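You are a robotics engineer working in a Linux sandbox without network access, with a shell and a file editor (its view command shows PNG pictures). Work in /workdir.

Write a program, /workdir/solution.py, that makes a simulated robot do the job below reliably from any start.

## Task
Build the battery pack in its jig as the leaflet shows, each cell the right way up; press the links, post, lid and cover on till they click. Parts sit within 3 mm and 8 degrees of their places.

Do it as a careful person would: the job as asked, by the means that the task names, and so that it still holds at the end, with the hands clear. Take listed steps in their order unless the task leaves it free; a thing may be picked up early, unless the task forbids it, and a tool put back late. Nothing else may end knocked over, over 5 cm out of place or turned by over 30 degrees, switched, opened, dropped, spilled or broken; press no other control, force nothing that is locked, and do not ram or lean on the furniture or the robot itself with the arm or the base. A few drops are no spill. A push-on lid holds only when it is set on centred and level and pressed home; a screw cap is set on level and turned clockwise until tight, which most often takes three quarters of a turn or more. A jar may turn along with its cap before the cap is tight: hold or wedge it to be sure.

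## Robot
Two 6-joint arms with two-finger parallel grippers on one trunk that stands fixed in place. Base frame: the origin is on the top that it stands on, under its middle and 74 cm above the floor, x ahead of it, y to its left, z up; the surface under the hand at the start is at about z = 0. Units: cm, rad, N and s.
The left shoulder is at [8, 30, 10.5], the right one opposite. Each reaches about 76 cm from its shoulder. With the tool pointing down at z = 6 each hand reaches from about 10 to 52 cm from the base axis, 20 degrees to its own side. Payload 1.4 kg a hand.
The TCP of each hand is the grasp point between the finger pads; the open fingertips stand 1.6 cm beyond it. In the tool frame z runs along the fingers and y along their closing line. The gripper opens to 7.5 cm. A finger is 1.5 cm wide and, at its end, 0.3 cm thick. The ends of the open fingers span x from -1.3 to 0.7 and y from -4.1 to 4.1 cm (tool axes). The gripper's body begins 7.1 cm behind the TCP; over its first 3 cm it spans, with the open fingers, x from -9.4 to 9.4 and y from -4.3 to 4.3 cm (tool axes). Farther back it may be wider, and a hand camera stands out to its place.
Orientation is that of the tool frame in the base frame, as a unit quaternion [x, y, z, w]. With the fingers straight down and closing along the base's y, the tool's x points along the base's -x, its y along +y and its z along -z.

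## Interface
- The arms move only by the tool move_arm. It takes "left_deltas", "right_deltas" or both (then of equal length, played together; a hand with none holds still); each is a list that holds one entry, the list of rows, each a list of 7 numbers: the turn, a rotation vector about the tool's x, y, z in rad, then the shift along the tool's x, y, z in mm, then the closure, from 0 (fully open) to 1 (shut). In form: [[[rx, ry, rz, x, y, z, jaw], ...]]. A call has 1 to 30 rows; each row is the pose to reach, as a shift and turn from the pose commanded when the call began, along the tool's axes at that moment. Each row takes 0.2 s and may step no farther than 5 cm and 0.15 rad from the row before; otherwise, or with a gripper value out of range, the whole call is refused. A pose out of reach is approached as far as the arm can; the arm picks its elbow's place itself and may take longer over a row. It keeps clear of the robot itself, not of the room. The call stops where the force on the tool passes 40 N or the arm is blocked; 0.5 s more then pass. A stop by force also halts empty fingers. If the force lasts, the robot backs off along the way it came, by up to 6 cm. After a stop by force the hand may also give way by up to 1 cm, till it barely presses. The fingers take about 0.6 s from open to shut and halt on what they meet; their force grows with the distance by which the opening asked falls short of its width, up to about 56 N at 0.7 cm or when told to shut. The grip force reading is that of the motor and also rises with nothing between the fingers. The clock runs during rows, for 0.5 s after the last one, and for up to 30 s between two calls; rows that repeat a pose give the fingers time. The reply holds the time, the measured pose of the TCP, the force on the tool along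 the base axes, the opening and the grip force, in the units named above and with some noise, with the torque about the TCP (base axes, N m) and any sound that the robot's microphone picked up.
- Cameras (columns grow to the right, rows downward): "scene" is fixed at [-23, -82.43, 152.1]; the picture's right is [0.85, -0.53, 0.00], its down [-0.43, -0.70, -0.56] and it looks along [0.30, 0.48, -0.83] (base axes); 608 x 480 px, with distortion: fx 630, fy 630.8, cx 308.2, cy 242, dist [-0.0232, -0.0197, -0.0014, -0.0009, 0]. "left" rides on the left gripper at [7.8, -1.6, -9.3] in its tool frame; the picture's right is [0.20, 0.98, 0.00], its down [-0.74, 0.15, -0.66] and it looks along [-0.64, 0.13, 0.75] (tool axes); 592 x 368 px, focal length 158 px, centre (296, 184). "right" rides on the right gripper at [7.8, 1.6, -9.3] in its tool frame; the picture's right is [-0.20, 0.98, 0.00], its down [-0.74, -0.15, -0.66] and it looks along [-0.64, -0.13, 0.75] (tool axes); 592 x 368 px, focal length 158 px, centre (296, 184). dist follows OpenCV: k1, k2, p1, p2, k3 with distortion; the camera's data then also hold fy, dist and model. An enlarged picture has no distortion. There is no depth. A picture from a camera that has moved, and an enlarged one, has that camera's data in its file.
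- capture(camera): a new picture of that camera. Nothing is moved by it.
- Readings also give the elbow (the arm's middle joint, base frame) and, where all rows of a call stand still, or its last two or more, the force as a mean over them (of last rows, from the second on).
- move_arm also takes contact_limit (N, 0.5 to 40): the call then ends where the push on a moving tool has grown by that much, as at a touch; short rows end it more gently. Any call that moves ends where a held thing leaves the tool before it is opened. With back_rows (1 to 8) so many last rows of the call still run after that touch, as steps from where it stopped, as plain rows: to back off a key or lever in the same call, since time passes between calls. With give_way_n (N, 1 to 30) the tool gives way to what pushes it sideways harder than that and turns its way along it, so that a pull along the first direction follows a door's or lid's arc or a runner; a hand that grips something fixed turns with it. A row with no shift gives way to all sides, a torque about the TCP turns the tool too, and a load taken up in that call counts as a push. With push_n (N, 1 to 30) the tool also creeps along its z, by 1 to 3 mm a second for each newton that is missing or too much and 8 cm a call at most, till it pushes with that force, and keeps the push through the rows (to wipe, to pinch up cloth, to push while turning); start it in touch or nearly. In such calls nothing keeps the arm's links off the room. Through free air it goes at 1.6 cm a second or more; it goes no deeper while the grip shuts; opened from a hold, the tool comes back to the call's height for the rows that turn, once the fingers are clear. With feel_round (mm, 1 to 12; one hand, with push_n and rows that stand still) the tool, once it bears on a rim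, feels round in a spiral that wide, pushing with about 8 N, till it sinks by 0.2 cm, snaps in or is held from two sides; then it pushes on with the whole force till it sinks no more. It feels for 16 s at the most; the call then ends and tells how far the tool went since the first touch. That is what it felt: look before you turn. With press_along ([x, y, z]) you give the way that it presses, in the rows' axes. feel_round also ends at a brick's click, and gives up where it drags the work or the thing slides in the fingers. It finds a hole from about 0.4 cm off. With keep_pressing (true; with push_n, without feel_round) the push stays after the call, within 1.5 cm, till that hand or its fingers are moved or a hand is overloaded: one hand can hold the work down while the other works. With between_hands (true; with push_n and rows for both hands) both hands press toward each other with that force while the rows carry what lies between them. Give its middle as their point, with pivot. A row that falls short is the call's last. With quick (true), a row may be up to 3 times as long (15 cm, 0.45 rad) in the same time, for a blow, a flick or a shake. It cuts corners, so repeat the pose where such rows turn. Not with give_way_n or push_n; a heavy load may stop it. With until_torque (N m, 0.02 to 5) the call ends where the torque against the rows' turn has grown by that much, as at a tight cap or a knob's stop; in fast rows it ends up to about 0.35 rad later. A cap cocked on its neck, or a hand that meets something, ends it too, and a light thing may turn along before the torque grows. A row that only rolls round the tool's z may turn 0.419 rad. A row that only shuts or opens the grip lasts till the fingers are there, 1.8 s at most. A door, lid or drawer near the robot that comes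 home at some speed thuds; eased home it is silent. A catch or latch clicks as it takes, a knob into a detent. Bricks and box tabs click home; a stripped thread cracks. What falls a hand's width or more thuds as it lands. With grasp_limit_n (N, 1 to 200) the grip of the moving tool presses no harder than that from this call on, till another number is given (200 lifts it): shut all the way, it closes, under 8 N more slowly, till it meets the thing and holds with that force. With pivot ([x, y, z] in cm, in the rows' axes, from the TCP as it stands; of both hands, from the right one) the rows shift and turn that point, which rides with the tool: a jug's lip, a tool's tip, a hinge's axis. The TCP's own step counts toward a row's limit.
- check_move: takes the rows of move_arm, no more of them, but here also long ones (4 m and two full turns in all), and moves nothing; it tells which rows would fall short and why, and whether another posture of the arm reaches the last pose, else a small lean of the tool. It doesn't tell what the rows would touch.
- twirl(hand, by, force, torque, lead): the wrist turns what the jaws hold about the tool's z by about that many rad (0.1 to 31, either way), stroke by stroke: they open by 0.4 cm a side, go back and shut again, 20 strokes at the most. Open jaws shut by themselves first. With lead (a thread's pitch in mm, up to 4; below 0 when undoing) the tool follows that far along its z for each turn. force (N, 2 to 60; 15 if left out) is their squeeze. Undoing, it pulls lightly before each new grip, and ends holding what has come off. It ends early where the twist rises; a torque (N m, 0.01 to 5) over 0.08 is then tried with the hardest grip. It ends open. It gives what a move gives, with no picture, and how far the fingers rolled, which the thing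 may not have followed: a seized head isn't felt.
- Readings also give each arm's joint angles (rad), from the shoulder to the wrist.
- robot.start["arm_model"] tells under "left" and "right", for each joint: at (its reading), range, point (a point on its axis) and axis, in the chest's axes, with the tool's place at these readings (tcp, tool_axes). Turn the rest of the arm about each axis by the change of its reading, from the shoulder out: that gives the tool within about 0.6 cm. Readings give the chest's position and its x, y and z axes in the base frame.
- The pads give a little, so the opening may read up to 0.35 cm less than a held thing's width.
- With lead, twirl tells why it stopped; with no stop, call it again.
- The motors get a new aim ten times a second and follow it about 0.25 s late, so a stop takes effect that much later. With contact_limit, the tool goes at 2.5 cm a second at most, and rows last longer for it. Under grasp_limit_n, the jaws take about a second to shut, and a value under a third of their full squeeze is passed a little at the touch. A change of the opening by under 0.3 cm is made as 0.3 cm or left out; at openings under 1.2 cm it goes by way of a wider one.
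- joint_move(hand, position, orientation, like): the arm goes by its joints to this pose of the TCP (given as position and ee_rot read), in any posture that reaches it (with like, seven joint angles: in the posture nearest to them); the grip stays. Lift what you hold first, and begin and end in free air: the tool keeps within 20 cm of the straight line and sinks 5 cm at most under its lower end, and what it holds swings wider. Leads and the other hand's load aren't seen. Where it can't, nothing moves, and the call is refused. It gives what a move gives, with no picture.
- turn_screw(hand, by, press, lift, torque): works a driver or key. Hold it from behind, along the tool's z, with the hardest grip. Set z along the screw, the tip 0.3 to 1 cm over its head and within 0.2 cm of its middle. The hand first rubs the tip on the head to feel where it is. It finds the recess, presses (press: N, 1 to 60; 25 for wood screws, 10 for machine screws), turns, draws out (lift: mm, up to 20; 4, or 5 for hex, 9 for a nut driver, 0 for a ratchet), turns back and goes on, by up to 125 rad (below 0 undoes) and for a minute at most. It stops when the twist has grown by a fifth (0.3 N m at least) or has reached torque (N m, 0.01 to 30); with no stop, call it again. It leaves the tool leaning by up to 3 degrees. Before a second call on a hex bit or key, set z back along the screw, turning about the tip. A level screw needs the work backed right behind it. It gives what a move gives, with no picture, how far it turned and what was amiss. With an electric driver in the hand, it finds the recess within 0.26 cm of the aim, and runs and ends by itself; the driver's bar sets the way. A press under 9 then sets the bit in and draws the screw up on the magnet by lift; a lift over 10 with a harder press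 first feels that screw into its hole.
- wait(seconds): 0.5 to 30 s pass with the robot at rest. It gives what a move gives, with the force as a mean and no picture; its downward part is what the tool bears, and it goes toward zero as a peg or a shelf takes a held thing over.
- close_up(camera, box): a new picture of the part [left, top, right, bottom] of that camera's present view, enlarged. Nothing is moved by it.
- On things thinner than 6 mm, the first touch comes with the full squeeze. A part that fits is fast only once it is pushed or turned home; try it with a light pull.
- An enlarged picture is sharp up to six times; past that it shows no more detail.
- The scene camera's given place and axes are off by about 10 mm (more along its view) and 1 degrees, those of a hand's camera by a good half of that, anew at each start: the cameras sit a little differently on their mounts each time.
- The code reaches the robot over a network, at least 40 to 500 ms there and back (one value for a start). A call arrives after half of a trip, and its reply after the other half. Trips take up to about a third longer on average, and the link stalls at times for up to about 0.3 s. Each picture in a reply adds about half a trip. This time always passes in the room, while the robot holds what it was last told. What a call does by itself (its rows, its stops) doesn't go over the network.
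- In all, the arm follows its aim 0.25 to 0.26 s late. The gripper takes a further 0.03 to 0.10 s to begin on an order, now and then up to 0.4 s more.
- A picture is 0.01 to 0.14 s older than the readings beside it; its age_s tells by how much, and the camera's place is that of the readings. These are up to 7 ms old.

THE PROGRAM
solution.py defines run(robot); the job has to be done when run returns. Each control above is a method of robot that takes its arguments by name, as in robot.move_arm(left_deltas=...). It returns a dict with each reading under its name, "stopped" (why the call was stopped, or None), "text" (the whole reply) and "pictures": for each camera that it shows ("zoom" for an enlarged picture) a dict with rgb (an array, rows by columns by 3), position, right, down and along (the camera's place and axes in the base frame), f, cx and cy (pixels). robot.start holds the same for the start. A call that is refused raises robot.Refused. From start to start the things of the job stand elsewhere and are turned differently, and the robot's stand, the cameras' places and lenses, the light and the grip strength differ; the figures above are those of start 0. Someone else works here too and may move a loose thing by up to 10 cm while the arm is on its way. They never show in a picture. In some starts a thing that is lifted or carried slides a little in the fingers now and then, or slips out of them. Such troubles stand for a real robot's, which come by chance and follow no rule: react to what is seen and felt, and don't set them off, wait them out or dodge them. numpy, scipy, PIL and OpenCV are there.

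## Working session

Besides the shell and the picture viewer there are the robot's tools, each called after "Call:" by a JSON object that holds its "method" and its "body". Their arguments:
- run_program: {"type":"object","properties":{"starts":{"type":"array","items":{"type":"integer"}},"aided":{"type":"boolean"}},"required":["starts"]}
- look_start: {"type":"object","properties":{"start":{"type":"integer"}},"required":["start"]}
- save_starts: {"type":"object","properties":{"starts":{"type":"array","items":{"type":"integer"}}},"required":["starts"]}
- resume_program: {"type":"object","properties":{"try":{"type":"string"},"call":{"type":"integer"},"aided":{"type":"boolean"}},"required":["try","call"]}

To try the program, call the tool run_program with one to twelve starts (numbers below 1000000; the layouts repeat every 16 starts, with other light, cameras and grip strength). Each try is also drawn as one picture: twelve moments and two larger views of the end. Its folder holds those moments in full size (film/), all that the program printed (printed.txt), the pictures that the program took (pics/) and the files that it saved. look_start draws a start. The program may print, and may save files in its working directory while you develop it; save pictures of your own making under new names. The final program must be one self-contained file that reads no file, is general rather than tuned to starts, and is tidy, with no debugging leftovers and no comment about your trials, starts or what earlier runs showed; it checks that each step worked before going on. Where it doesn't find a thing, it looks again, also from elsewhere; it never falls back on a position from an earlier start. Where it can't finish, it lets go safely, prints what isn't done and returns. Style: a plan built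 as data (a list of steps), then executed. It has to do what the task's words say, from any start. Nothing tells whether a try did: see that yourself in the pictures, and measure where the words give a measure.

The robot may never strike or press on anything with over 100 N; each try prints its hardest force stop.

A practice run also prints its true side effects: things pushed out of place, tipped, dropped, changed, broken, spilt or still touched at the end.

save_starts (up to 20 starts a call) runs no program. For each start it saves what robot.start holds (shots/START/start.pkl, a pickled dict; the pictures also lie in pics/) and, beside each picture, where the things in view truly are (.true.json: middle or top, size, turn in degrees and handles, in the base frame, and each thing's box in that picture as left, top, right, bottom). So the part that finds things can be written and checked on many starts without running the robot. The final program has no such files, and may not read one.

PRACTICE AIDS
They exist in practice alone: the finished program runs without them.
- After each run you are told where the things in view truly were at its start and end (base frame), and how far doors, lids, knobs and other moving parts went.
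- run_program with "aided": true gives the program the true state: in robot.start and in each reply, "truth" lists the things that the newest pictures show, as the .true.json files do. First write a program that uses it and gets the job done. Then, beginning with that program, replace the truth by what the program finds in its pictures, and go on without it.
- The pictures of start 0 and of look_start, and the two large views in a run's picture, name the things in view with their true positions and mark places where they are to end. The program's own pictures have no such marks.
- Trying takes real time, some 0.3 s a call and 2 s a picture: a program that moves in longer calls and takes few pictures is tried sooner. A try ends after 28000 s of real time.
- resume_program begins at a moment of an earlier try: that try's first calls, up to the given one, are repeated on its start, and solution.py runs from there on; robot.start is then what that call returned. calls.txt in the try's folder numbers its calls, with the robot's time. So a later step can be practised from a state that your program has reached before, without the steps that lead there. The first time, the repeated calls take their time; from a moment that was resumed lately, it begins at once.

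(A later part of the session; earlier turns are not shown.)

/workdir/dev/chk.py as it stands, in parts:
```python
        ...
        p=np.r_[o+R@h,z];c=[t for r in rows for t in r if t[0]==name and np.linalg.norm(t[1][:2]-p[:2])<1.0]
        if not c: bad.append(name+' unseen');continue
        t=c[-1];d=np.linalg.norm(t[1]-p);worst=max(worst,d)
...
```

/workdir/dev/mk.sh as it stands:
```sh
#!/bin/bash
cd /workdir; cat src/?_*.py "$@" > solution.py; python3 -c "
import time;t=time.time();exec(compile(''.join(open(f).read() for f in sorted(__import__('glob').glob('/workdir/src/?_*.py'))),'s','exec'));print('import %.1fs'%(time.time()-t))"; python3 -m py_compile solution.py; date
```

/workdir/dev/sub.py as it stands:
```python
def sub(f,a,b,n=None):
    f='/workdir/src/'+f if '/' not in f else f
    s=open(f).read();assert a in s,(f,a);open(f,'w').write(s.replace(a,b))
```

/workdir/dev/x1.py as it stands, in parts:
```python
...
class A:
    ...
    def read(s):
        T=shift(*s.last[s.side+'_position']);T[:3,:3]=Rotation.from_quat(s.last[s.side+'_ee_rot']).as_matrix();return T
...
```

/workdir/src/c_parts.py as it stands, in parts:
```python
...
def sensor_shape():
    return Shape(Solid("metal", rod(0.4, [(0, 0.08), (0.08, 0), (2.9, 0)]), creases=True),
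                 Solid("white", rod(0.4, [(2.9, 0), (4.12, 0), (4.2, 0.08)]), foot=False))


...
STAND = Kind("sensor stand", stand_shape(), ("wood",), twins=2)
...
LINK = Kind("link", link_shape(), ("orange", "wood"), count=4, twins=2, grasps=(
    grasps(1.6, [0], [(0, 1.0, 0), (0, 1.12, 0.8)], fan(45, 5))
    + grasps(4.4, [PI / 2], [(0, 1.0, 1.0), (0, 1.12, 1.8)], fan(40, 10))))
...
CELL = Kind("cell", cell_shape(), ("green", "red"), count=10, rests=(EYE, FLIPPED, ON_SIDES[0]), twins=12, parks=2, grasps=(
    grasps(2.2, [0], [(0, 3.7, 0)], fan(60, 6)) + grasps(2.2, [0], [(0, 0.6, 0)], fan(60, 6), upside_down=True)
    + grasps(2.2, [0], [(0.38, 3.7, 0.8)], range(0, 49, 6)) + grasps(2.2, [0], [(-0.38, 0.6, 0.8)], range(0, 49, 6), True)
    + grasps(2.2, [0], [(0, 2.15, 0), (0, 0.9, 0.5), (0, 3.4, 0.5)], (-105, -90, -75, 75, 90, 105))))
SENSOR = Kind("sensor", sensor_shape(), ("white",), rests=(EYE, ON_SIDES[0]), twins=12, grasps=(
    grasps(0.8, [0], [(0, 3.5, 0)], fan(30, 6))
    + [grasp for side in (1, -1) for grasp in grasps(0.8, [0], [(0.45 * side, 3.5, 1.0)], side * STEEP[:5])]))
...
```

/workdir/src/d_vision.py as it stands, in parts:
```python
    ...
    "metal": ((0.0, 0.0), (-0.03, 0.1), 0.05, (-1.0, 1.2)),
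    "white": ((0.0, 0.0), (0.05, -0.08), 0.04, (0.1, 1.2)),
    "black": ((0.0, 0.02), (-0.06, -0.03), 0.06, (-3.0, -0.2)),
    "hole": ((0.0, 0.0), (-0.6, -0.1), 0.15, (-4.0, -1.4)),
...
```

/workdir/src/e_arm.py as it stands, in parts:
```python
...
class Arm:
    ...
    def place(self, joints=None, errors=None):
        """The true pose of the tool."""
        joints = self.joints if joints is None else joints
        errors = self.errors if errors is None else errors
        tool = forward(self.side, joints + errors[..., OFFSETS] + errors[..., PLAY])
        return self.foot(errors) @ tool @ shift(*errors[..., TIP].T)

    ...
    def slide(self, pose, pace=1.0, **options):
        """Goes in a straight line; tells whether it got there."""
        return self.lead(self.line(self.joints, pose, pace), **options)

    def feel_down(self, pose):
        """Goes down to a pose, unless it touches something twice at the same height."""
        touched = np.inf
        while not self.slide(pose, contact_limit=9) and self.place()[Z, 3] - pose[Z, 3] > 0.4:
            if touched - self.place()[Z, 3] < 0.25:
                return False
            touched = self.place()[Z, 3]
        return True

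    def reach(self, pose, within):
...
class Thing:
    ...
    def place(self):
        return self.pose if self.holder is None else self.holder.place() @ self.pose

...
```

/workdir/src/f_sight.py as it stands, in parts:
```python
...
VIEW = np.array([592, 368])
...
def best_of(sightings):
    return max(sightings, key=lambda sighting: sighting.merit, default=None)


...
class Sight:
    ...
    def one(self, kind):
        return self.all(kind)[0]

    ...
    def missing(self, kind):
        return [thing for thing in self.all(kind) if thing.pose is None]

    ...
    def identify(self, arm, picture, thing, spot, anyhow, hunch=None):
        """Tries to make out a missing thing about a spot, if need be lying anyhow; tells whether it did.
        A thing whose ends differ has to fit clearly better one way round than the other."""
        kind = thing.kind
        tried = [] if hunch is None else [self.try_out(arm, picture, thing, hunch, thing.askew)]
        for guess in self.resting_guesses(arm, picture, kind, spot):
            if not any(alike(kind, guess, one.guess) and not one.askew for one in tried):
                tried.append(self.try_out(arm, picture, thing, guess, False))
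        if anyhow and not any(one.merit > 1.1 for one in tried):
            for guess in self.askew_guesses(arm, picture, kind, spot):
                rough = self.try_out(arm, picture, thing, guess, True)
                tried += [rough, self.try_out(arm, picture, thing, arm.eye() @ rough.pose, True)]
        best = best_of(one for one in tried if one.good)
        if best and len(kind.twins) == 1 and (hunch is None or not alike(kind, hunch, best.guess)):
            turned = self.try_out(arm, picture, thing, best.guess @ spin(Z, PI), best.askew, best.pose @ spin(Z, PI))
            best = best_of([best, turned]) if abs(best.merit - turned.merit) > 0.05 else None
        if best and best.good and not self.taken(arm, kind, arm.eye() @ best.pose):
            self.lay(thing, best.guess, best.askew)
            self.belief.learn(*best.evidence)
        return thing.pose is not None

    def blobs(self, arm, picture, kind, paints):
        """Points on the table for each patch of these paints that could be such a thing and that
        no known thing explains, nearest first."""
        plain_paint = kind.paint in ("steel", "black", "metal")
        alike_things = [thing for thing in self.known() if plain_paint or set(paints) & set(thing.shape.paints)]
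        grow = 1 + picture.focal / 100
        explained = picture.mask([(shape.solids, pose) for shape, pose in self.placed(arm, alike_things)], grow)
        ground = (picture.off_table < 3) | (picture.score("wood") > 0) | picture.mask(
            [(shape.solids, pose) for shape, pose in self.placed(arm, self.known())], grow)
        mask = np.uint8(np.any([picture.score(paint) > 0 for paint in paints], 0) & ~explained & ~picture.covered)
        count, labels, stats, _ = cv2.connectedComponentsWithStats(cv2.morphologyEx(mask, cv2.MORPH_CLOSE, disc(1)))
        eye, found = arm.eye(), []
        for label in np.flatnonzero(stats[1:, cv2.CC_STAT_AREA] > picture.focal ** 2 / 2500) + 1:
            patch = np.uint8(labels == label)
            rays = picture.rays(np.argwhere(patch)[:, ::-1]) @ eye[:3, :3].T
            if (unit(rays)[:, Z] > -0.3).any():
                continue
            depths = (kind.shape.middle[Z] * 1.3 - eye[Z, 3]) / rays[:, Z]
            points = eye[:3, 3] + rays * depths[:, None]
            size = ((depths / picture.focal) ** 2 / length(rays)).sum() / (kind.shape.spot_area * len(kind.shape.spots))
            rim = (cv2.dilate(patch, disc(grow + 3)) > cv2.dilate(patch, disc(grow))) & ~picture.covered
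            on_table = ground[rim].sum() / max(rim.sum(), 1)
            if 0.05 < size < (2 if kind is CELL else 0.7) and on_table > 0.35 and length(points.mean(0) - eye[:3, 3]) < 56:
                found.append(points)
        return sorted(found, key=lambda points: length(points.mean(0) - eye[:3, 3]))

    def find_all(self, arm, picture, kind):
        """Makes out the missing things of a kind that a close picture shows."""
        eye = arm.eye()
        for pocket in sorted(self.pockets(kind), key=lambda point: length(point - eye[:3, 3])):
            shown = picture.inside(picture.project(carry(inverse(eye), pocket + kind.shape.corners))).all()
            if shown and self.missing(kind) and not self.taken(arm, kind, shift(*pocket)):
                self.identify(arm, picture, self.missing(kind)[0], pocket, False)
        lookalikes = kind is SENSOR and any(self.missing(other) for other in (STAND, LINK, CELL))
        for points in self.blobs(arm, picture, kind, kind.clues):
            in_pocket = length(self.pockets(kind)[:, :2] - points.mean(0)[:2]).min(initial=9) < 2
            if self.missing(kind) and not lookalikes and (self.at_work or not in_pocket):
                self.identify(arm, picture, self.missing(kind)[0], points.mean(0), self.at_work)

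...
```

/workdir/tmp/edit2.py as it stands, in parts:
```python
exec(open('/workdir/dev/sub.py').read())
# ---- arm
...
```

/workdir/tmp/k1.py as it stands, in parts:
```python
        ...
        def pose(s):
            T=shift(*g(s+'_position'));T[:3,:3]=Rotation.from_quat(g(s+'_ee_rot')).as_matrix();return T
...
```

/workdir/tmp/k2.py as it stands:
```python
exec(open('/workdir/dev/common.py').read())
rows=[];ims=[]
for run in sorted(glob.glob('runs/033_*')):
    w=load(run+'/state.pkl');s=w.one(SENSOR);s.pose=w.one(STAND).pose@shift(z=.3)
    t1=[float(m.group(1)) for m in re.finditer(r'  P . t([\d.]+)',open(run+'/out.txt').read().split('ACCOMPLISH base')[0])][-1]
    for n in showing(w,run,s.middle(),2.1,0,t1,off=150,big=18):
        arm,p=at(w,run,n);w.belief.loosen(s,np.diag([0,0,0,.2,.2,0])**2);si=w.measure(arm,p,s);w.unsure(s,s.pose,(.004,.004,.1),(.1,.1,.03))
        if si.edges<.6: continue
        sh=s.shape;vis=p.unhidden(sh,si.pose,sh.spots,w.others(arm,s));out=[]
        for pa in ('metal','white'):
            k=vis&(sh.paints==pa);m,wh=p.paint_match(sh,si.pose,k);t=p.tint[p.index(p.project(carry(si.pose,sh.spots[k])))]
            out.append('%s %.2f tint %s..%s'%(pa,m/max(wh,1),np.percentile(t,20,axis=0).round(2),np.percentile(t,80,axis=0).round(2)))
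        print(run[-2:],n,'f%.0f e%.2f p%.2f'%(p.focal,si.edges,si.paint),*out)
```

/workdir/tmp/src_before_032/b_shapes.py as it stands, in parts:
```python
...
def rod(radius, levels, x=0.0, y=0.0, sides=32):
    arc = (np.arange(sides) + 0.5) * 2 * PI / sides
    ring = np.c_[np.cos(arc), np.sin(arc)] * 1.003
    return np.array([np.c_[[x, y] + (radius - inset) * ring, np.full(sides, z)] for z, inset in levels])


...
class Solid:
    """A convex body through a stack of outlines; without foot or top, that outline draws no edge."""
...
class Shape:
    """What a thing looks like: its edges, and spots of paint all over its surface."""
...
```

```bash
cd /workdir && python3 - <<'E'
exec(open('dev/sub.py').read())
sub('src/d_vision.py','''    "white": ((0.0, 0.0), (0.05, -0.08), 0.04, (0.1, 1.2)),
''','''    "shiny": ((-0.03, 0.03), (0.17, -0.3), 0.06, (-1.0, 1.2)),
    "white": ((0.0, 0.0), (0.04, -0.14), 0.04, (0.0, 1.2)),
''')
sub('src/c_parts.py','Shape(Solid("metal", rod(0.4,','Shape(Solid("shiny", rod(0.4,')
sub('src/f_sight.py','("steel", "black", "metal")','("steel", "black", "shiny")')
sub('src/f_sight.py','''            on_table = ground[rim].sum() / max(rim.sum(), 1)
            if 0.05 < size < (2 if kind is CELL else 0.7) and on_table > 0.35 and''','''            on_table = ground[rim].sum() > rim.sum() * (0.6 if kind is SENSOR else 0.35)
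            if 0.05 < size < (2 if kind is CELL else 0.7) and on_table and''')
sub('src/f_sight.py','''        lookalikes = kind is SENSOR and any(self.missing(other) for other in (STAND, LINK, CELL))
''','')
sub('src/f_sight.py','''            if self.missing(kind) and not lookalikes and (self.at_work or not in_pocket):
''','''            if self.missing(kind) and (self.at_work or not (in_pocket or kind is SENSOR)):
''')
sub('src/e_arm.py','''        """Goes down to a pose, unless it touches something twice at the same height."""
        touched = np.inf
        while not self.slide(pose, contact_limit=9) and self.place()[Z, 3] - pose[Z, 3] > 0.4:
            if touched - self.place()[Z, 3] < 0.25:
                return False
            touched = self.place()[Z, 3]
        return True
''','''        """Goes down to a pose, unless it touches something; a first light touch may be no more than friction."""
        return any(self.slide(pose, contact_limit=limit) or self.place()[Z, 3] - pose[Z, 3] < 0.4 for limit in (9, 12, 15))
''')
E
python3 tmp/k2.py | cut -c1-60 | awk '{print $1,$2,$5,$6,$7}' | paste -sd'|'; sed -n 95,125p runs/033_start65/out.txt | grep -v "^  P" | cut -c1-150;  grep "^VIEW" runs/033_start65/out.txt | head -23 | cut -c1-80;  grep "^VIEW" runs/033_start66/out.txt | head -15 | cut -c1-80
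```

```text
  M 74 r jig e0.76 p0.90 OK (28.23 1.85 -0.01 y-79.5 t0.1) step [-0.05  0.08  0.08 -0.86 -1.1   0.11]
  M 75 r rack e0.91 p0.74 OK (28.73 27.38 0.09 y100.5 t0.3) step [ 0.01 -0.07 -0.03  0.13 -0.04  0.61]
  M 76 r sensor stand e0.85 p0.25 OK (45.88 -10.26 0.02 y100.6 t0.1) step [-0.01  0.01 -0.02 -0.16  0.06  0.19]
  M 77 r link e0.99 p0.72 OK (16.97 -5.23 0.05 y135.0 t0.1) step [-0.05 -0.02  0.07 -0.33 -0.16  0.42]
VIEW missing cell cpu 1.6/30
  M 78 r jig e0.82 p0.95 OK (28.36 1.72 -0.03 y-79.7 t0.2) step [-0.1   0.07 -0.19  0.73 -0.03 -0.1 ]
  M 79 r sensor stand e0.90 p0.56 OK (45.88 -10.25 0.00 y100.6 t0.1) step [ 0.02  0.   -0.01 -0.14  0.04  0.  ]
VIEW missing cell cpu 1.2/31
  M 80 r sensor stand e0.93 p0.73 OK (45.84 -10.18 0.00 y100.7 t0.0) step [ 0.04 -0.02  0.03  0.64  0.36  0.02]
VIEW missing cell cpu 0.7/32
VIEW missing cell cpu 0.2/32
  M 81 r jig e0.88 p0.78 OK (28.30 1.79 -0.04 y-79.5 t0.1) step [-0.03 -0.07  0.03 -0.07 -0.51 -0.25]
VIEW missing cell cpu 0.6/33
  M 82 r jig e0.81 p0.99 OK (28.31 1.87 -0.06 y-79.6 t0.1) step [-0.04  0.01 -0.02 -0.82 -0.23 -0.39]
  M 83 r sensor stand e0.77 p0.66 OK (45.90 -10.25 0.03 y100.6 t0.1) step [-0.04  0.    0.01 -0.1  -0.07  0.3 ]
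  M 84 r link e1.00 p0.73 OK (45.88 1.40 0.15 y65.8 t0.4) step [-0.4  -0.07  0.12 -0.59  0.81  1.46]
VIEW missing cell cpu 1.4/35
  M 85 r jig e0.74 p0.90 OK (28.39 1.75 -0.05 y-79.6 t0.1) step [ 0.02 -0.08  0.01  0.52  0.36 -0.3 ]
  M 86 r link e0.99 p0.81 OK (20.99 -18.20 0.07 y38.0 t0.2) step [-0.08 -0.1   0.11  1.08 -0.25  0.67]
VIEW missing cell cpu 1.4/36
  M 87 r link e1.00 p0.67 OK (24.71 -25.11 0.02 y115.4 t0.3) step [ 0.02  0.29 -0.06 -0.59 -0.    0.09]
VIEW missing cell cpu 1.0/38
VIEW missing rack sensor stand cell cell cell cell cell cell cell cell cell sens
VIEW missing sensor stand cell sensor cpu 3.9/17
VIEW missing cell cpu 1.6/19
VIEW missing cell cpu 0.3/19
VIEW missing cell cpu 1.4/21
VIEW missing cell cpu 1.9/23
VIEW missing cell cpu 3.2/26
VIEW missing cell cpu 1.1/27
VIEW missing cell cpu 1.6/30
VIEW missing cell cpu 1.2/31
VIEW missing cell cpu 0.7/32
VIEW missing cell cpu 0.2/32
VIEW missing cell cpu 0.6/33
VIEW missing cell cpu 1.4/35
VIEW missing cell cpu 1.4/36
VIEW missing cell cpu 1.0/38
VIEW missing cell cpu 1.8/40
VIEW missing cell cpu 1.9/43
VIEW missing cell cpu 1.9/45
VIEW missing cell cpu 0.5/46
VIEW missing cell cpu 2.1/48
VIEW missing  cpu 3.6/52
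VIEW missing  cpu 1.8/55
VIEW missing rack lid link link link cell cell cell cell cell cell cell cell cpu
VIEW missing link cpu 6.2/18
VIEW missing link cpu 1.9/19
VIEW missing link cpu 0.9/20
VIEW missing link cpu 1.8/23
VIEW missing link cpu 2.3/25
VIEW missing link cpu 1.8/27
VIEW missing link cpu 1.0/28
VIEW missing link cpu 1.4/30
VIEW missing link cpu 1.9/32
VIEW missing link cpu 0.9/33
VIEW missing link cpu 0.3/34
VIEW missing link cpu 1.2/35
VIEW missing  cpu 1.3/37
VIEW missing  cpu 1.0/38Traceback (most recent call last):
  File "/workdir/tmp/k2.py", line 12, in <module>
    out.append('%s %.2f tint %s..%s'%(pa,m/max(wh,1),np.percentile(t,20,axis=0).round(2),np.percentile(t,80,axis=0).round(2)))
                                                     ~~~~~~~~~~~~~^^^^^^^^^^^^^
    return _quantile_unchecked(
        a, q, axis, out, overwrite_input, method, keepdims, weights)
    return _ureduce(a,
                    func=_quantile_ureduce_func,
    ...<5 lines>...
                    overwrite_input=overwrite_input,
                    method=method)
    r = func(a, **kwargs)
    result = _quantile(arr,
                       quantiles=q,
    ...<2 lines>...
                       out=out,
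                       weights=wgt)
    slices_having_nans = np.isnan(arr[-1, ...])
                                  ~~~^^^^^^^^^
IndexError: index -1 is out of bounds for axis 0 with size 0
```

```bash
cd /workdir && python3 - <<'E'
exec(open('dev/sub.py').read())
sub('src/f_sight.py','''        best = best_of(one for one in tried if one.good)
        if best and len(kind.twins) == 1''','''        best = max((one for one in tried if one.good), key=lambda one: one.merit + 0.1 * (one.guess is hunch), default=None)
        if best and len(kind.twins) == 1''')
E
sed -i "s/'metal','white'/'shiny','white'/" tmp/k2.py; python3 tmp/k2.py | awk '{print $1,$2,$5,$7}' | paste -sd'|'; grep -n "def lay" -A9 src/f_sight.py
```

```text
64 6 p0.99 0.98|65 4 p0.94 0.93|65 5 p0.93 0.92|65 7 p0.96 0.93|65 12 p0.97 0.95|65 15 p0.97 0.94|65 23 p0.99 1.00|66 6 p0.96 0.94|67 7 p0.99 0.98|68 5 p0.94 0.94|68 40 p0.22 -0.34|71 8 p0.99 0.99|72 11 p0.95 0.94|72 32 p0.91 0.89|72 56 p0.94 0.99|73 25 p0.96 0.91|73 34 p0.95 0.92|73 39 p0.94 0.92|73 76 p0.95 0.91|74 8 p0.97 0.95|75 9 p0.95 0.93|77 11 p0.80 0.92|77 12 p0.94 0.92|78 9 p0.95 0.94|78 13 p0.95 0.94|78 40 p0.95 0.94
242:    def lay(self, thing, pose, askew=False):
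243-        """Takes a thing to be loose, and about at this pose. A round one that lies askew is rolled till its y is level."""
244-        thing.holder, thing.askew = None, askew
245-        if askew:
246-            roll = math.atan2(pose[Z, Y], pose[Z, X]) * thing.kind.round
247-            self.unsure(thing, pose @ spin(Z, roll), (0.12,) * 3, (0.5,) * 3)
248-        else:
249-            self.unsure(thing, pose, (0.004, 0.004, 0.12), (0.5, 0.5, 0.03))
250-
251-    def try_out(self, arm, picture, thing, guess, askew, hint=None):
```

```bash
cd /workdir && dev/mk.sh dev/hooks.py
```

```text
import 0.8s
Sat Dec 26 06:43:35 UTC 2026
```

Call:
{"method": "run_program", "body": {"starts": [80,81,83,84,85,86,87,88,89,92,93,95], "aided": true}}

```text
start 80: the program ran to its end; ended at 1246 s after 694 calls; force stops 0; side effects: none; picture: runs/034_start80/film.png
truly, at the start (base frame, cm): pack base middle [14.8, 12.1, 2.7], turned 91.0 degrees; green cell middle [14.8, 28.5, 2.2], turned -84.0 degrees; green cell middle [26.4, 26.6, 2.5], turned -81.0 degrees; green cell middle [19.0, 31.4, 2.2], turned 161.0 degrees; green cell middle [27.1, 22.4, 2.5], turned -81.0 degrees; green cell middle [38.9, 6.1, 2.2], turned 60.0 degrees; green cell middle [30.5, 35.7, 2.5], turned -81.0 degrees; green cell middle [31.8, 27.4, 2.5], turned -81.0 degrees; green cell middle [31.1, 31.6, 2.5], turned -81.0 degrees; green cell middle [32.4, 23.3, 2.5], turned -81.0 degrees; green cell middle [33.1, 19.1, 2.5], turned -81.0 degrees; heat sensor middle [45.2, -10.9, 2.4], turned -81.0 degrees; cell link middle [24.5, -25.7, 0.5], turned 130.0 degrees; cell link middle [13.3, -9.1, 0.5], turned -148.0 degrees; cell link middle [15.1, -1.8, 0.5],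 turned 29.0 degrees; cell link middle [47.0, -29.9, 0.5], turned -103.0 degrees
truly, at the end (base frame, cm): pack base middle [28.0, 2.0, 3.1], turned -81.0 degrees; green cell middle [27.7, -3.9, 2.9], turned -38.0 degrees; cell link middle [27.4, -2.6, 5.5], turned 99.0 degrees; terminal post middle [27.3, 6.9, 7.3], turned -80.0 degrees; pack lid middle [28.1, 1.6, 4.6], turned -81.0 degrees; contact cover middle [27.3, 6.9, 8.8], turned -81.0 degrees; hammer case middle [21.0, 52.6, 4.1], turned -81.0 degrees; hammer cage middle [15.1, 70.9, 2.2], turned -81.0 degrees; new rotor middle [37.0, -77.0, 6.3], turned -81.0 degrees
plus-up cell 3: the fingers missed the cell

start 81: the program ran to its end; ended at 1518 s after 825 calls; force stops 0; side effects: none; picture: runs/034_start81/film.png
truly, at the start (base frame, cm): pack base middle [38.0, 5.0, 2.7], turned -95.0 degrees; green cell middle [26.4, 26.6, 2.5], turned -81.0 degrees; green cell middle [14.3, 26.4, 2.2], turned 175.0 degrees; green cell middle [27.1, 22.4, 2.5], turned -81.0 degrees; green cell middle [27.7, 18.3, 2.5], turned -81.0 degrees; green cell middle [30.5, 35.7, 2.5], turned -81.0 degrees; green cell middle [31.8, 27.4, 2.5], turned -81.0 degrees; green cell middle [31.2, 31.6, 2.5], turned -84.0 degrees; green cell middle [32.4, 23.3, 2.5], turned -81.0 degrees; green cell middle [33.1, 19.1, 2.5], turned -81.0 degrees; heat sensor middle [45.2, -10.9, 2.4], turned -81.0 degrees; cell link middle [16.5, -5.1, 0.5], turned 133.0 degrees; cell link middle [20.1, -18.3, 0.5], turned 36.0 degrees; cell link middle [45.6, 0.7, 0.5], turned -116.0 degrees; terminal post middle [7.0, -15.8, 1.0], turned 11.0 degrees; pack lid middle [38.3, -15.0, 1.8], turned 86.0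 degrees
truly, at the end (base frame, cm): pack base middle [28.0, 2.0, 3.1], turned -81.0 degrees; green cell middle [29.0, 4.4, 2.9], turned 155.0 degrees; green cell middle [27.6, -4.0, 2.9], turned -110.0 degrees; green cell middle [26.0, 6.7, 2.9], turned -78.0 degrees; green cell middle [26.4, 4.0, 2.9], turned 103.0 degrees; green cell middle [29.9, -0.9, 2.9], turned 33.0 degrees; green cell middle [28.5, 7.2, 2.9], turned -176.0 degrees; green cell middle [26.9, 1.4, 2.9], turned 20.0 degrees; green cell middle [27.2, -1.3, 2.9], turned 145.0 degrees; cell link middle [29.2, 3.1, 5.5], turned 99.0 degrees; cell link middle [30.0, -2.2, 5.5], turned 99.0 degrees; cell link middle [26.6, 2.7, 5.5], turned 98.0 degrees; cell link middle [27.5, -2.6, 5.5], turned -82.0 degrees; terminal post middle [27.3, 6.9, 7.3], turned -81.0 degrees; pack lid middle [28.1, 1.6, 4.6], turned -81.0 degrees; contact cover middle [27.3, 6.9, 8.8], turned 99.0 degrees
plus-up cell 5: the arm fell short
terminal post: the fingers met something on their way to the post
terminal post: the fingers met something on their way to the post
terminal post: the arm fell short
terminal post: the arm fell short

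start 83: the program ran to its end; ended at 1158 s after 678 calls; force stops 0; side effects: none; picture: runs/034_start83/film.png
truly, at the start (base frame, cm): pack base middle [38.9, 12.5, 2.7], turned -7.0 degrees; green cell middle [30.3, 41.6, 2.2], turned 3.0 degrees; green cell middle [26.4, 26.6, 2.5], turned -81.0 degrees; green cell middle [14.1, 24.3, 2.2], turned 128.0 degrees; green cell middle [27.1, 22.4, 2.5], turned -81.0 degrees; green cell middle [27.7, 18.3, 2.5], turned -81.0 degrees; green cell middle [30.5, 35.7, 2.5], turned -81.0 degrees; green cell middle [31.8, 27.4, 2.5], turned -81.0 degrees; green cell middle [31.1, 31.6, 2.5], turned -81.0 degrees; green cell middle [43.4, 24.0, 2.2], turned -164.0 degrees; green cell middle [33.1, 19.1, 2.5], turned -81.0 degrees; heat sensor middle [45.2, -10.9, 2.4], turned -81.0 degrees; cell link middle [33.1, -18.4, 0.5], turned -21.0 degrees; cell link middle [22.1, -11.9, 0.5], turned 173.0 degrees; cell link middle [54.2, -26.6, 0.5], turned 98.0 degrees; terminal post middle [17.1, -0.8, 1.0], turned 54.0 degrees
truly, at the end (base frame, cm): pack base middle [28.0, 1.9, 3.1], turned -81.0 degrees; terminal post middle [27.3, 6.9, 7.3], turned -81.0 degrees; pack lid middle [28.1, 1.6, 4.6], turned -81.0 degrees; contact cover middle [27.3, 6.9, 8.8], turned -81.0 degrees; hammer case middle [21.0, 52.6, 4.1], turned -81.0 degrees; cam spring middle [24.2, 67.7, 0.9], turned -81.0 degrees; vane rotor middle [32.4, 70.1, 4.4], turned -81.0 degrees
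plus-up cell 5: the fingers missed the cell

start 84: the program ran to its end; ended at 923 s after 629 calls; force stops 0; side effects: none; picture: runs/034_start84/film.png
truly, at the start (base frame, cm): pack base middle [42.7, -3.8, 2.7], turned -99.0 degrees; green cell middle [11.1, 12.7, 2.2], turned 26.0 degrees; green cell middle [26.4, 16.6, 2.5], turned -81.0 degrees; green cell middle [10.1, 19.3, 2.2], turned 153.0 degrees; green cell middle [27.1, 12.4, 2.5], turned -81.0 degrees; green cell middle [27.7, 8.3, 2.5], turned -81.0 degrees; green cell middle [30.5, 25.7, 2.5], turned -81.0 degrees; green cell middle [31.8, 17.4, 2.5], turned -81.0 degrees; green cell middle [31.1, 21.6, 2.5], turned -81.0 degrees; green cell middle [32.4, 13.3, 2.5], turned -81.0 degrees; green cell middle [33.1, 9.1, 2.5], turned -81.0 degrees; heat sensor middle [45.2, -20.9, 2.4], turned -81.0 degrees; cell link middle [10.0, -11.7, 0.5], turned 116.0 degrees; cell link middle [32.8, -42.9, 0.5], turned -78.0 degrees; cell link middle [38.3, -28.4, 0.5], turned 70.0 degrees; cell link middle [16.2, -22.1, 0.5], turned -153.0 degrees
truly, at the end (base frame, cm): pack base middle [28.1, -8.1, 3.1], turned -81.0 degrees; terminal post middle [27.3, -3.1, 7.3], turned -81.0 degrees; pack lid middle [28.1, -8.4, 4.6], turned -81.0 degrees; contact cover middle [27.3, -3.1, 8.8], turned 99.0 degrees; hammer case middle [21.0, 42.6, 4.1], turned -81.0 degrees
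plus-up cell 5: the arm fell short

start 85: the program ran to its end; ended at 1125 s after 643 calls; force stops 0; side effects: none; picture: runs/034_start85/film.png
truly, at the start (base frame, cm): pack base middle [17.6, 1.8, 2.7], turned -100.0 degrees; green cell middle [17.6, 25.7, 2.2], turned -93.0 degrees; green cell middle [26.4, 16.6, 2.5], turned -81.0 degrees; green cell middle [25.8, 20.7, 2.5], turned -81.0 degrees; green cell middle [27.1, 12.4, 2.5], turned -81.0 degrees; green cell middle [38.4, -3.9, 2.2], turned 126.0 degrees; green cell middle [30.5, 25.7, 2.5], turned -81.0 degrees; green cell middle [52.1, 13.8, 2.2], turned 10.0 degrees; green cell middle [31.1, 21.6, 2.5], turned -81.0 degrees; green cell middle [44.8, 11.0, 2.2], turned -146.0 degrees; green cell middle [33.1, 9.1, 2.5], turned -81.0 degrees; heat sensor middle [45.2, -20.9, 2.4], turned -81.0 degrees; cell link middle [31.1, -24.3, 0.5], turned 78.0 degrees; cell link middle [21.9, -11.3, 0.5], turned 158.0 degrees; cell link middle [14.9, -21.9, 0.5], turned 69.0 degrees; cell link middle [38.8, -14.6, 0.5], turned -32.0 degrees
truly, at the end (base frame, cm): pack base middle [28.0, -8.0, 3.1], turned -81.0 degrees; green cell middle [27.7, -14.0, 2.9], turned 117.0 degrees; cell link middle [27.4, -12.6, 5.5], turned 99.0 degrees; terminal post middle [27.3, -3.1, 7.3], turned -81.0 degrees; pack lid middle [28.1, -8.4, 4.6], turned -81.0 degrees; contact cover middle [27.3, -3.1, 8.8], turned 99.0 degrees; hammer case middle [21.0, 42.6, 4.1], turned -81.0 degrees

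start 86: the program ran to its end; ended at 1118 s after 706 calls; force stops 0; side effects: none; picture: runs/034_start86/film.png
truly, at the start (base frame, cm): pack base middle [37.8, 4.7, 2.7], turned -74.0 degrees; green cell middle [26.4, 26.6, 2.5], turned -81.0 degrees; green cell middle [22.3, 17.9, 2.2], turned -56.0 degrees; green cell middle [27.1, 22.4, 2.5], turned -81.0 degrees; green cell middle [27.7, 18.3, 2.5], turned -81.0 degrees; green cell middle [30.5, 35.7, 2.5], turned -81.0 degrees; green cell middle [31.8, 27.4, 2.5], turned -81.0 degrees; green cell middle [31.1, 31.6, 2.5], turned -81.0 degrees; green cell middle [32.4, 23.3, 2.5], turned -81.0 degrees; green cell middle [33.1, 19.1, 2.5], turned -81.0 degrees; heat sensor middle [45.2, -10.9, 2.4], turned -81.0 degrees; cell link middle [9.8, -15.3, 0.5], turned -139.0 degrees; cell link middle [32.7, -40.2, 0.5], turned -126.0 degrees; cell link middle [22.0, -12.5, 0.5], turned 117.0 degrees; cell link middle [18.6, -1.7, 0.5], turned 132.0 degrees; terminal post middle [35.4, -24.5, 1.0], turned -31.0 degrees
truly, at the end (base frame, cm): pack base middle [28.0, 2.0, 3.1], turned -81.0 degrees; green cell middle [26.4, 4.1, 2.9], turned -91.0 degrees; green cell middle [29.8, -0.9, 2.9], turned 162.0 degrees; green cell middle [28.5, 7.1, 2.9], turned -108.0 degrees; green cell middle [25.9, 6.7, 2.9], turned -143.0 degrees; green cell middle [29.3, 1.8, 2.9], turned 58.0 degrees; green cell middle [26.8, 1.4, 2.9], turned -147.0 degrees; green cell middle [28.9, 4.5, 2.9], turned -180.0 degrees; green cell middle [27.2, -1.3, 2.9], turned -175.0 degrees; heat sensor middle [28.3, 0.3, 3.7], turned 170.0 degrees; cell link middle [27.4, -2.6, 5.5], turned -81.0 degrees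; cell link middle [30.0, -2.2, 5.5], turned 99.0 degrees; cell link middle [29.2, 3.1, 5.5], turned 99.0 degrees; terminal post middle [27.3, 6.9, 7.3], turned -80.0 degrees; pack lid middle [28.1, 1.6, 4.6], turned -81.0 degrees; contact cover middle [27.3, 6.9, 8.8], turned -81.0 degrees

start 87: the program ran to its end; ended at 1115 s after 680 calls; force stops 0; side effects: none; picture: runs/034_start87/film.png
truly, at the start (base frame, cm): pack base middle [41.9, 8.7, 2.7], turned -55.0 degrees; green cell middle [13.4, 30.1, 2.2], turned 162.0 degrees; green cell middle [26.4, 26.6, 2.5], turned -81.0 degrees; green cell middle [6.7, 17.6, 2.2], turned 137.0 degrees; green cell middle [27.1, 22.4, 2.5], turned -81.0 degrees; green cell middle [30.5, 35.7, 2.5], turned -81.0 degrees; green cell middle [31.8, 27.4, 2.5], turned -81.0 degrees; green cell middle [31.1, 31.6, 2.5], turned -81.0 degrees; green cell middle [40.8, 22.1, 2.2], turned 37.0 degrees; green cell middle [33.1, 19.1, 2.5], turned -81.0 degrees; heat sensor middle [45.2, -10.9, 2.4], turned -81.0 degrees; cell link middle [33.3, -24.6, 0.5], turned 18.0 degrees; cell link middle [12.3, -13.8, 0.5], turned 178.0 degrees; cell link middle [29.8, -13.0, 0.5], turned -68.0 degrees; cell link middle [10.7, -1.7, 0.5], turned -101.0 degrees; terminal post middle [21.3, -32.2, 1.0], turned 121.0 degrees
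truly, at the end (base frame, cm): pack base middle [28.1, 2.0, 3.1], turned -81.0 degrees; green cell middle [28.5, 7.1, 2.9], turned -137.0 degrees; cell link middle [27.5, -2.6, 5.5], turned 99.0 degrees; terminal post middle [27.3, 6.9, 7.3], turned -80.0 degrees; pack lid middle [28.1, 1.6, 4.6], turned -81.0 degrees; contact cover middle [27.3, 6.9, 8.8], turned -80.0 degrees; hammer case middle [21.0, 52.6, 4.1], turned -81.0 degrees; hammer pin middle [34.8, 55.0, 1.7], turned -81.0 degrees; hammer pin middle [34.2, 58.7, 1.7], turned -81.0 degrees; motor sleeve middle [16.6, 61.5, 4.1], turned -81.0 degrees; new rotor middle [37.0, -77.0, 6.3], turned -81.0 degrees

start 88: the program ran to its end; ended at 1148 s after 668 calls; force stops 0; side effects: none; picture: runs/034_start88/film.png
truly, at the start (base frame, cm): pack base middle [45.5, -27.3, 2.7], turned -54.0 degrees; green cell middle [17.1, -13.8, 2.2], turned 19.0 degrees; green cell middle [31.4, -8.4, 2.5], turned -81.0 degrees; green cell middle [30.8, -4.3, 2.5], turned -81.0 degrees; green cell middle [32.1, -12.6, 2.5], turned -81.0 degrees; green cell middle [18.3, -19.4, 2.2], turned -125.0 degrees; green cell middle [35.5, 0.7, 2.5], turned -81.0 degrees; green cell middle [36.8, -7.6, 2.5], turned -81.0 degrees; green cell middle [36.1, -3.4, 2.5], turned -81.0 degrees; green cell middle [46.0, -14.8, 2.2], turned 132.0 degrees; green cell middle [38.1, -15.9, 2.5], turned -81.0 degrees; heat sensor middle [50.2, -45.9, 2.4], turned -81.0 degrees; cell link middle [51.4, -41.1, 0.5], turned 148.0 degrees; cell link middle [47.6, -73.1, 0.5], turned -154.0 degrees; cell link middle [43.0, -53.8, 0.5], turned 104.0 degrees; cell link middle [33.1, -49.9, 0.5], turned -103.0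 degrees
truly, at the end (base frame, cm): pack base middle [33.1, -33.1, 3.1], turned -81.0 degrees; green cell middle [31.0, -28.4, 2.9], turned 5.0 degrees; cell link middle [31.6, -32.4, 5.5], turned -81.0 degrees; terminal post middle [32.3, -28.2, 7.3], turned -81.0 degrees; pack lid middle [33.1, -33.5, 4.6], turned -81.0 degrees; contact cover middle [32.3, -28.2, 8.8], turned 100.0 degrees; leaflet middle [67.0, -28.1, 13.3], turned -81.0 degrees

start 89: the program ran to its end; ended at 1088 s after 682 calls; force stops 0; side effects: none; picture: runs/034_start89/film.png
truly, at the start (base frame, cm): pack base middle [47.2, -12.4, 2.7], turned -82.0 degrees; green cell middle [38.8, 6.9, 2.2], turned -177.0 degrees; green cell middle [31.4, -8.4, 2.5], turned -81.0 degrees; green cell middle [21.1, -15.4, 2.2], turned 93.0 degrees; green cell middle [32.1, -12.6, 2.5], turned -81.0 degrees; green cell middle [43.2, -27.4, 2.2], turned -148.0 degrees; green cell middle [35.5, 0.7, 2.5], turned -81.0 degrees; green cell middle [36.8, -7.6, 2.5], turned -81.0 degrees; green cell middle [36.1, -3.4, 2.5], turned -81.0 degrees; green cell middle [37.4, -11.7, 2.5], turned -81.0 degrees; green cell middle [38.1, -15.9, 2.5], turned -81.0 degrees; heat sensor middle [50.2, -45.9, 2.4], turned -81.0 degrees; cell link middle [46.7, -34.3, 0.5], turned -29.0 degrees; cell link middle [24.8, -46.5, 0.5], turned 83.0 degrees; cell link middle [38.5, -70.9, 0.5], turned 15.0 degrees; cell link middle [43.3, -46.5, 0.5], turned -92.0 degrees
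truly, at the end (base frame, cm): pack base middle [33.0, -33.1, 3.1], turned -81.0 degrees; green cell middle [32.7, -39.0, 2.9], turned 97.0 degrees; terminal post middle [32.2, -28.1, 7.3], turned -81.0 degrees; pack lid middle [33.1, -33.5, 4.6], turned -81.0 degrees; contact cover middle [32.2, -28.1, 8.8], turned -81.0 degrees; hammer cage middle [20.1, 35.9, 2.2], turned -81.0 degrees; cam spring middle [29.2, 32.7, 0.9], turned -81.0 degrees; vane rotor middle [37.4, 35.1, 4.4], turned -81.0 degrees; motor sleeve middle [21.6, 26.5, 4.1], turned -81.0 degrees; drive anvil middle [38.3, 29.1, 4.3], turned 9.0 degrees; bronze end plate middle [23.4, 59.7, 0.6], turned -81.0 degrees; hammer case middle [26.0, 17.6, 4.1], turned -81.0 degrees; hammer pin middle [39.2, 23.7, 1.7], turned -81.0 degrees; hammer pin middle [39.8, 20.0, 1.7], turned -81.0 degrees; alloy end plate middle [22.4, 69.1, 0.6], turned -81.0 degrees; leaflet middle [57.2, 53.4, 13.3], turned -81.0 degrees

start 92: the program ran to its end; ended at 1050 s after 641 calls; force stops 0; side effects: none; picture: runs/034_start92/film.png
truly, at the start (base frame, cm): pack base middle [47.8, -24.6, 2.7], turned 105.0 degrees; green cell middle [14.4, -8.0, 2.2], turned -161.0 degrees; green cell middle [31.4, -8.4, 2.5], turned -81.0 degrees; green cell middle [30.8, -4.3, 2.5], turned -81.0 degrees; green cell middle [32.1, -12.6, 2.5], turned -81.0 degrees; green cell middle [24.2, -22.5, 2.2], turned -17.0 degrees; green cell middle [35.5, 0.7, 2.5], turned -81.0 degrees; green cell middle [48.0, -5.7, 2.2], turned -124.0 degrees; green cell middle [36.1, -3.4, 2.5], turned -81.0 degrees; green cell middle [48.1, -13.0, 2.2], turned -16.0 degrees; green cell middle [38.1, -15.9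, 2.5], turned -81.0 degrees; heat sensor middle [50.2, -45.9, 2.4], turned -81.0 degrees; cell link middle [19.6, -44.0, 0.5], turned -138.0 degrees; cell link middle [45.5, -49.6, 0.5], turned -11.0 degrees; cell link middle [59.2, -56.7, 0.5], turned 131.0 degrees; cell link middle [35.3, -49.2, 0.5], turned -11.0 degrees
truly, at the end (base frame, cm): pack base middle [33.0, -33.1, 3.1], turned -81.0 degrees; terminal post middle [32.2, -28.2, 7.3], turned -81.0 degrees; pack lid middle [33.1, -33.5, 4.6], turned -81.0 degrees; contact cover middle [32.2, -28.2, 8.8], turned -80.0 degrees; hammer cage middle [20.1, 35.9, 2.2], turned -81.0 degrees; cam spring middle [29.2, 32.7, 0.9], turned -81.0 degrees; vane rotor middle [37.4, 35.1, 4.4], turned -81.0 degrees; motor sleeve middle [21.6, 26.5, 4.1], turned -81.0 degrees; drive anvil middle [38.3, 29.1, 4.3], turned 9.0 degrees; bronze end plate middle [23.4, 59.7, 0.6], turned -81.0 degrees; hammer case middle [26.0, 17.6, 4.1], turned -81.0 degrees; hammer pin middle [39.2, 23.7, 1.7], turned -81.0 degrees; hammer pin middle [39.8, 20.0, 1.7], turned -81.0 degrees; alloy end plate middle [22.4, 69.1, 0.6], turned -81.0 degrees; leaflet middle [57.2, 53.4, 13.3], turned -81.0 degrees; leaflet middle [67.1, -30.5, 13.3], turned -81.0 degrees

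start 93: the program ran to its end; ended at 1002 s after 669 calls; force stops 0; side effects: none; picture: runs/034_start93/film.png
truly, at the start (base frame, cm): pack base middle [44.0, -22.7, 2.7], turned 2.0 degrees; green cell middle [17.7, 4.5, 2.2], turned 34.0 degrees; green cell middle [31.4, -8.4, 2.5], turned -81.0 degrees; green cell middle [30.8, -4.3, 2.5], turned -81.0 degrees; green cell middle [32.1, -12.6, 2.5], turned -81.0 degrees; green cell middle [32.7, -16.7, 2.5], turned -81.0 degrees; green cell middle [35.5, 0.7, 2.5], turned -81.0 degrees; green cell middle [44.0, -11.1, 2.2], turned 102.0 degrees; green cell middle [36.1, -3.4, 2.5], turned -81.0 degrees; green cell middle [37.4, -11.7, 2.5], turned -81.0 degrees; green cell middle [38.1, -15.9, 2.5], turned -81.0 degrees; heat sensor middle [50.2, -45.9, 2.4], turned -81.0 degrees; cell link middle [40.5, -56.8, 0.5], turned 20.0 degrees; cell link middle [32.1, -58.2, 0.5], turned 46.0 degrees; cell link middle [48.8, -61.9, 0.5], turned -57.0 degrees; cell link middle [42.3, -66.6, 0.5], turned 95.0 degrees
truly, at the end (base frame, cm): pack base middle [33.0, -33.1, 3.1], turned -81.0 degrees; terminal post middle [32.2, -28.1, 7.3], turned -81.0 degrees; pack lid middle [33.1, -33.4, 4.6], turned -81.0 degrees; contact cover middle [32.2, -28.1, 8.8], turned 99.0 degrees; hammer cage middle [20.1, 35.9, 2.2], turned -81.0 degrees; cam spring middle [29.2, 32.7, 0.9], turned -81.0 degrees; vane rotor middle [37.4, 35.1, 4.4], turned -81.0 degrees; motor sleeve middle [21.6, 26.5, 4.1], turned -81.0 degrees; drive anvil middle [38.3, 29.1, 4.3], turned 9.0 degrees; bronze end plate middle [23.4, 59.7, 0.6], turned -81.0 degrees; hammer case middle [26.0, 17.6, 4.1], turned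 -81.0 degrees; hammer pin middle [39.2, 23.7, 1.7], turned -81.0 degrees; hammer pin middle [39.8, 20.0, 1.7], turned -81.0 degrees; alloy end plate middle [22.4, 69.1, 0.6], turned -81.0 degrees; leaflet middle [57.2, 53.4, 13.3], turned -81.0 degrees; leaflet middle [66.6, -29.3, 13.3], turned -81.0 degrees

start 95: the program ran to its end; ended at 1141 s after 624 calls; force stops 0; side effects: none; picture: runs/034_start95/film.png
truly, at the start (base frame, cm): pack base middle [38.7, 3.4, 2.7], turned -55.0 degrees; green cell middle [25.1, 29.9, 2.5], turned -81.0 degrees; green cell middle [26.4, 21.6, 2.5], turned -81.0 degrees; green cell middle [25.8, 25.7, 2.5], turned -81.0 degrees; green cell middle [27.1, 17.4, 2.5], turned -81.0 degrees; green cell middle [21.0, 4.8, 2.2], turned 64.0 degrees; green cell middle [30.5, 30.7, 2.5], turned -81.0 degrees; green cell middle [42.7, 23.8, 2.2], turned -112.0 degrees; green cell middle [31.1, 26.6, 2.5], turned -81.0 degrees; green cell middle [38.6, 18.2, 2.2], turned 156.0 degrees; green cell middle [33.1, 14.1, 2.5], turned -81.0 degrees; heat sensor middle [45.2, -15.9, 2.4], turned -81.0 degrees; cell link middle [17.7, -14.7, 0.5], turned 86.0 degrees; cell link middle [29.7, -40.6, 0.5], turned 41.0 degrees; cell link middle [37.3, -37.1, 0.5], turned 25.0 degrees; cell link middle [19.3, -8.2, 0.5], turned 172.0 degrees
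truly, at the end (base frame, cm): pack base middle [28.0, -3.0, 3.1], turned -81.0 degrees; green cell middle [28.9, -0.5, 2.9], turned -171.0 degrees; green cell middle [30.2, -8.5, 2.9], turned -41.0 degrees; green cell middle [29.8, -5.8, 2.9], turned -118.0 degrees; green cell middle [29.4, -3.2, 2.9], turned 112.0 degrees; green cell middle [28.5, 2.2, 2.9], turned -107.0 degrees; cell link middle [27.4, -7.6, 5.5], turned 99.0 degrees; cell link middle [29.2, -1.9, 5.5], turned -81.0 degrees; terminal post middle [27.2, 1.9, 7.3], turned -81.0 degrees; pack lid middle [28.1, -3.4, 4.6], turned -81.0 degrees; contact cover middle [27.2, 1.9, 8.8], turned 99.0 degrees; hammer case middle [21.0, 47.6, 4.1], turned -81.0 degrees; motor sleeve middle [16.6, 56.5, 4.1], turned -81.0 degrees; drive anvil middle [33.3, 59.1, 4.3], turned 9.0 degrees; cam spring middle [24.2, 62.7, 0.9], turned -81.0 degrees
plus-up cell 4: the fingers missed the cell
```

```bash
cd /workdir; sed -i "s/        if not c: bad.append(name+' unseen');continue/        if not c:\n            if name not in ('terminal post','pack lid','contact cover'): bad.append(name+' unseen')\n            continue/" dev/chk.py; python3 dev/chk.py runs/034_*; cat > dev/st.sh <<'E'
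for d in "$@"; do echo $d $(grep END $d/out.txt) stuck $(grep -c STUCK $d/out.txt) moves $(grep -c NEXT_MOVE $d/out.txt) none $(grep -c "NEXT_MOVE NONE" $d/out.txt) askew $(grep -c "askew OK" $d/out.txt) maxF $(grep -o "F \[[^]]*\]" $d/out.txt | tr -d 'F[]' | awk '{m=sqrt($1^2+$2^2+$3^2); if(m>M)M=m} END{print int(M)}') views0 $(awk '/^BEGIN/{exit} /^VIEW/{n++} END{print n}' $d/out.txt); done
E
bash dev/st.sh runs/034_*; grep -n "NEXT_MOVE\|TROUBLE\|RECOVER\|ACCOMPLISH" runs/034_start81/out.txt | sed -n '/link 4/,/terminal post/p' | cut -c1-200
```

```text
/034_start80 base [28.   2.   3.1] -81.0 0 worst 0.15 ALL OK
/034_start81 base [28.   2.   3.1] -81.0 0 worst 0.15 ALL OK
/034_start83 base [28.   1.9  3.1] -81.0 0 worst 0.15 ALL OK
/034_start84 base [28.1 -8.1  3.1] -81.0 0 worst 0.12 ALL OK
/034_start85 base [28.  -8.   3.1] -81.0 0 worst 0.12 ALL OK
/034_start86 base [28.   2.   3.1] -81.0 0 worst 0.12 ALL OK
/034_start87 base [28.1  2.   3.1] -81.0 0 worst 0.15 ALL OK
/034_start88 base [ 33.1 -33.1   3.1] -81.0 0 worst 0.10 ALL OK
/034_start89 base [ 33.  -33.1   3.1] -81.0 0 worst 0.08 ALL OK
/034_start92 base [ 33.  -33.1   3.1] -81.0 0 worst 0.12 ALL OK
/034_start93 base [ 33.  -33.1   3.1] -81.0 0 worst 0.12 ALL OK
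/034_start95 base [28.  -3.   3.1] -81.0 0 worst 0.12 ALL OK
runs/034_start80 END real 1709 cpu 168 stuck 4 moves 44 none 0 askew 1 maxF 18 views0 8
runs/034_start81 END real 2183 cpu 284 stuck 1 moves 55 none 0 askew 0 maxF 20 views0 13
runs/034_start83 END real 1660 cpu 178 stuck 3 moves 44 none 0 askew 14 maxF 24 views0 8
runs/034_start84 END real 1342 cpu 136 stuck 1 moves 39 none 0 askew 0 maxF 19 views0 8
runs/034_start85 END real 1566 cpu 147 stuck 1 moves 40 none 0 askew 0 maxF 24 views0 8
runs/034_start86 END real 1665 cpu 196 stuck 4 moves 44 none 1 askew 4 maxF 21 views0 22
runs/034_start87 END real 1648 cpu 194 stuck 3 moves 42 none 0 askew 4 maxF 24 views0 8
runs/034_start88 END real 1633 cpu 182 stuck 0 moves 42 none 0 askew 6 maxF 21 views0 11
runs/034_start89 END real 1599 cpu 190 stuck 5 moves 40 none 0 askew 42 maxF 19 views0 8
runs/034_start92 END real 1504 cpu 164 stuck 0 moves 41 none 1 askew 7 maxF 18 views0 10
runs/034_start93 END real 1550 cpu 179 stuck 0 moves 43 none 0 askew 2 maxF 18 views0 9
runs/034_start95 END real 1530 cpu 140 stuck 1 moves 39 none 0 askew 4 maxF 23 views0 8
814:ACCOMPLISH link 4 ============================== cpu 4.0/192
815:NEXT_MOVE left post (9.58 -17.17 1.00 y-165.6 t89.9) w2.6 tool [  6.45 -17.97   2.24] tilt 10  drop 0.00 final False cpu 9.8/201
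830:RECOVER 2
834:NEXT_MOVE left post (9.41 -17.17 1.00 y-165.7 t89.9) w2.6 tool [  6.45 -17.92   2.2 ] tilt 20  drop 0.00 final False cpu 7.5/212
850:RECOVER 3
855:NEXT_MOVE left post (9.43 -17.20 1.00 y-166.3 t89.8) w4.4 tool [  9.11 -17.27   2.24] tilt 10  drop 0.00 final False cpu 8.0/223
869:NEXT_MOVE left post (9.85 -17.33 4.66 y-165.6 t89.5) w4.4 tool [21.36 14.48  2.25] tilt 10 (21.80 14.50 1.01 y180.0 t90.0) drop 0.00 final False cpu 11.6/238
877:NEXT_MOVE right post (21.80 14.50 1.01 y180.0 t90.0) w2.6 tool [17.9  14.5   2.13] tilt 30  drop 0.00 final False cpu 0.0/239
891:RECOVER 4
895:NEXT_MOVE right post (21.73 14.52 1.00 y-179.8 t90.0) w2.6 tool [17.83 14.51  2.11] tilt 30  drop 0.00 final False cpu 0.0/242
906:RECOVER 5
910:NEXT_MOVE left post (21.73 14.53 0.99 y-179.8 t90.0) w2.6 tool [18.15 14.51  2.22] tilt 10  drop 0.00 final False cpu 11.2/257
925:NEXT_MOVE left post (21.86 14.45 4.03 y179.9 t90.4) w2.6 tool [ 18.82 -16.34   2.44] tilt 11 (20.65 -19.49 1.01 y120.0 t90.0) drop 0.00 final False cpu 8.4/269
933:NEXT_MOVE right post (20.65 -19.49 1.01 y120.0 t90.0) w2.6 tool [ 18.7  -16.12   2.13] tilt 30  drop 0.00 final False cpu 0.1/269
945:NEXT_MOVE right post (20.80 -19.36 3.98 y119.4 t88.6) w2.6 tool [26.62  5.11  8.8 ] tilt 59 (26.43 6.03 4.97 y-78.0 t0.1) drop 0.00 final True cpu 0.0/272
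968:ACCOMPLISH terminal post ============================== cpu 82.2/274
```

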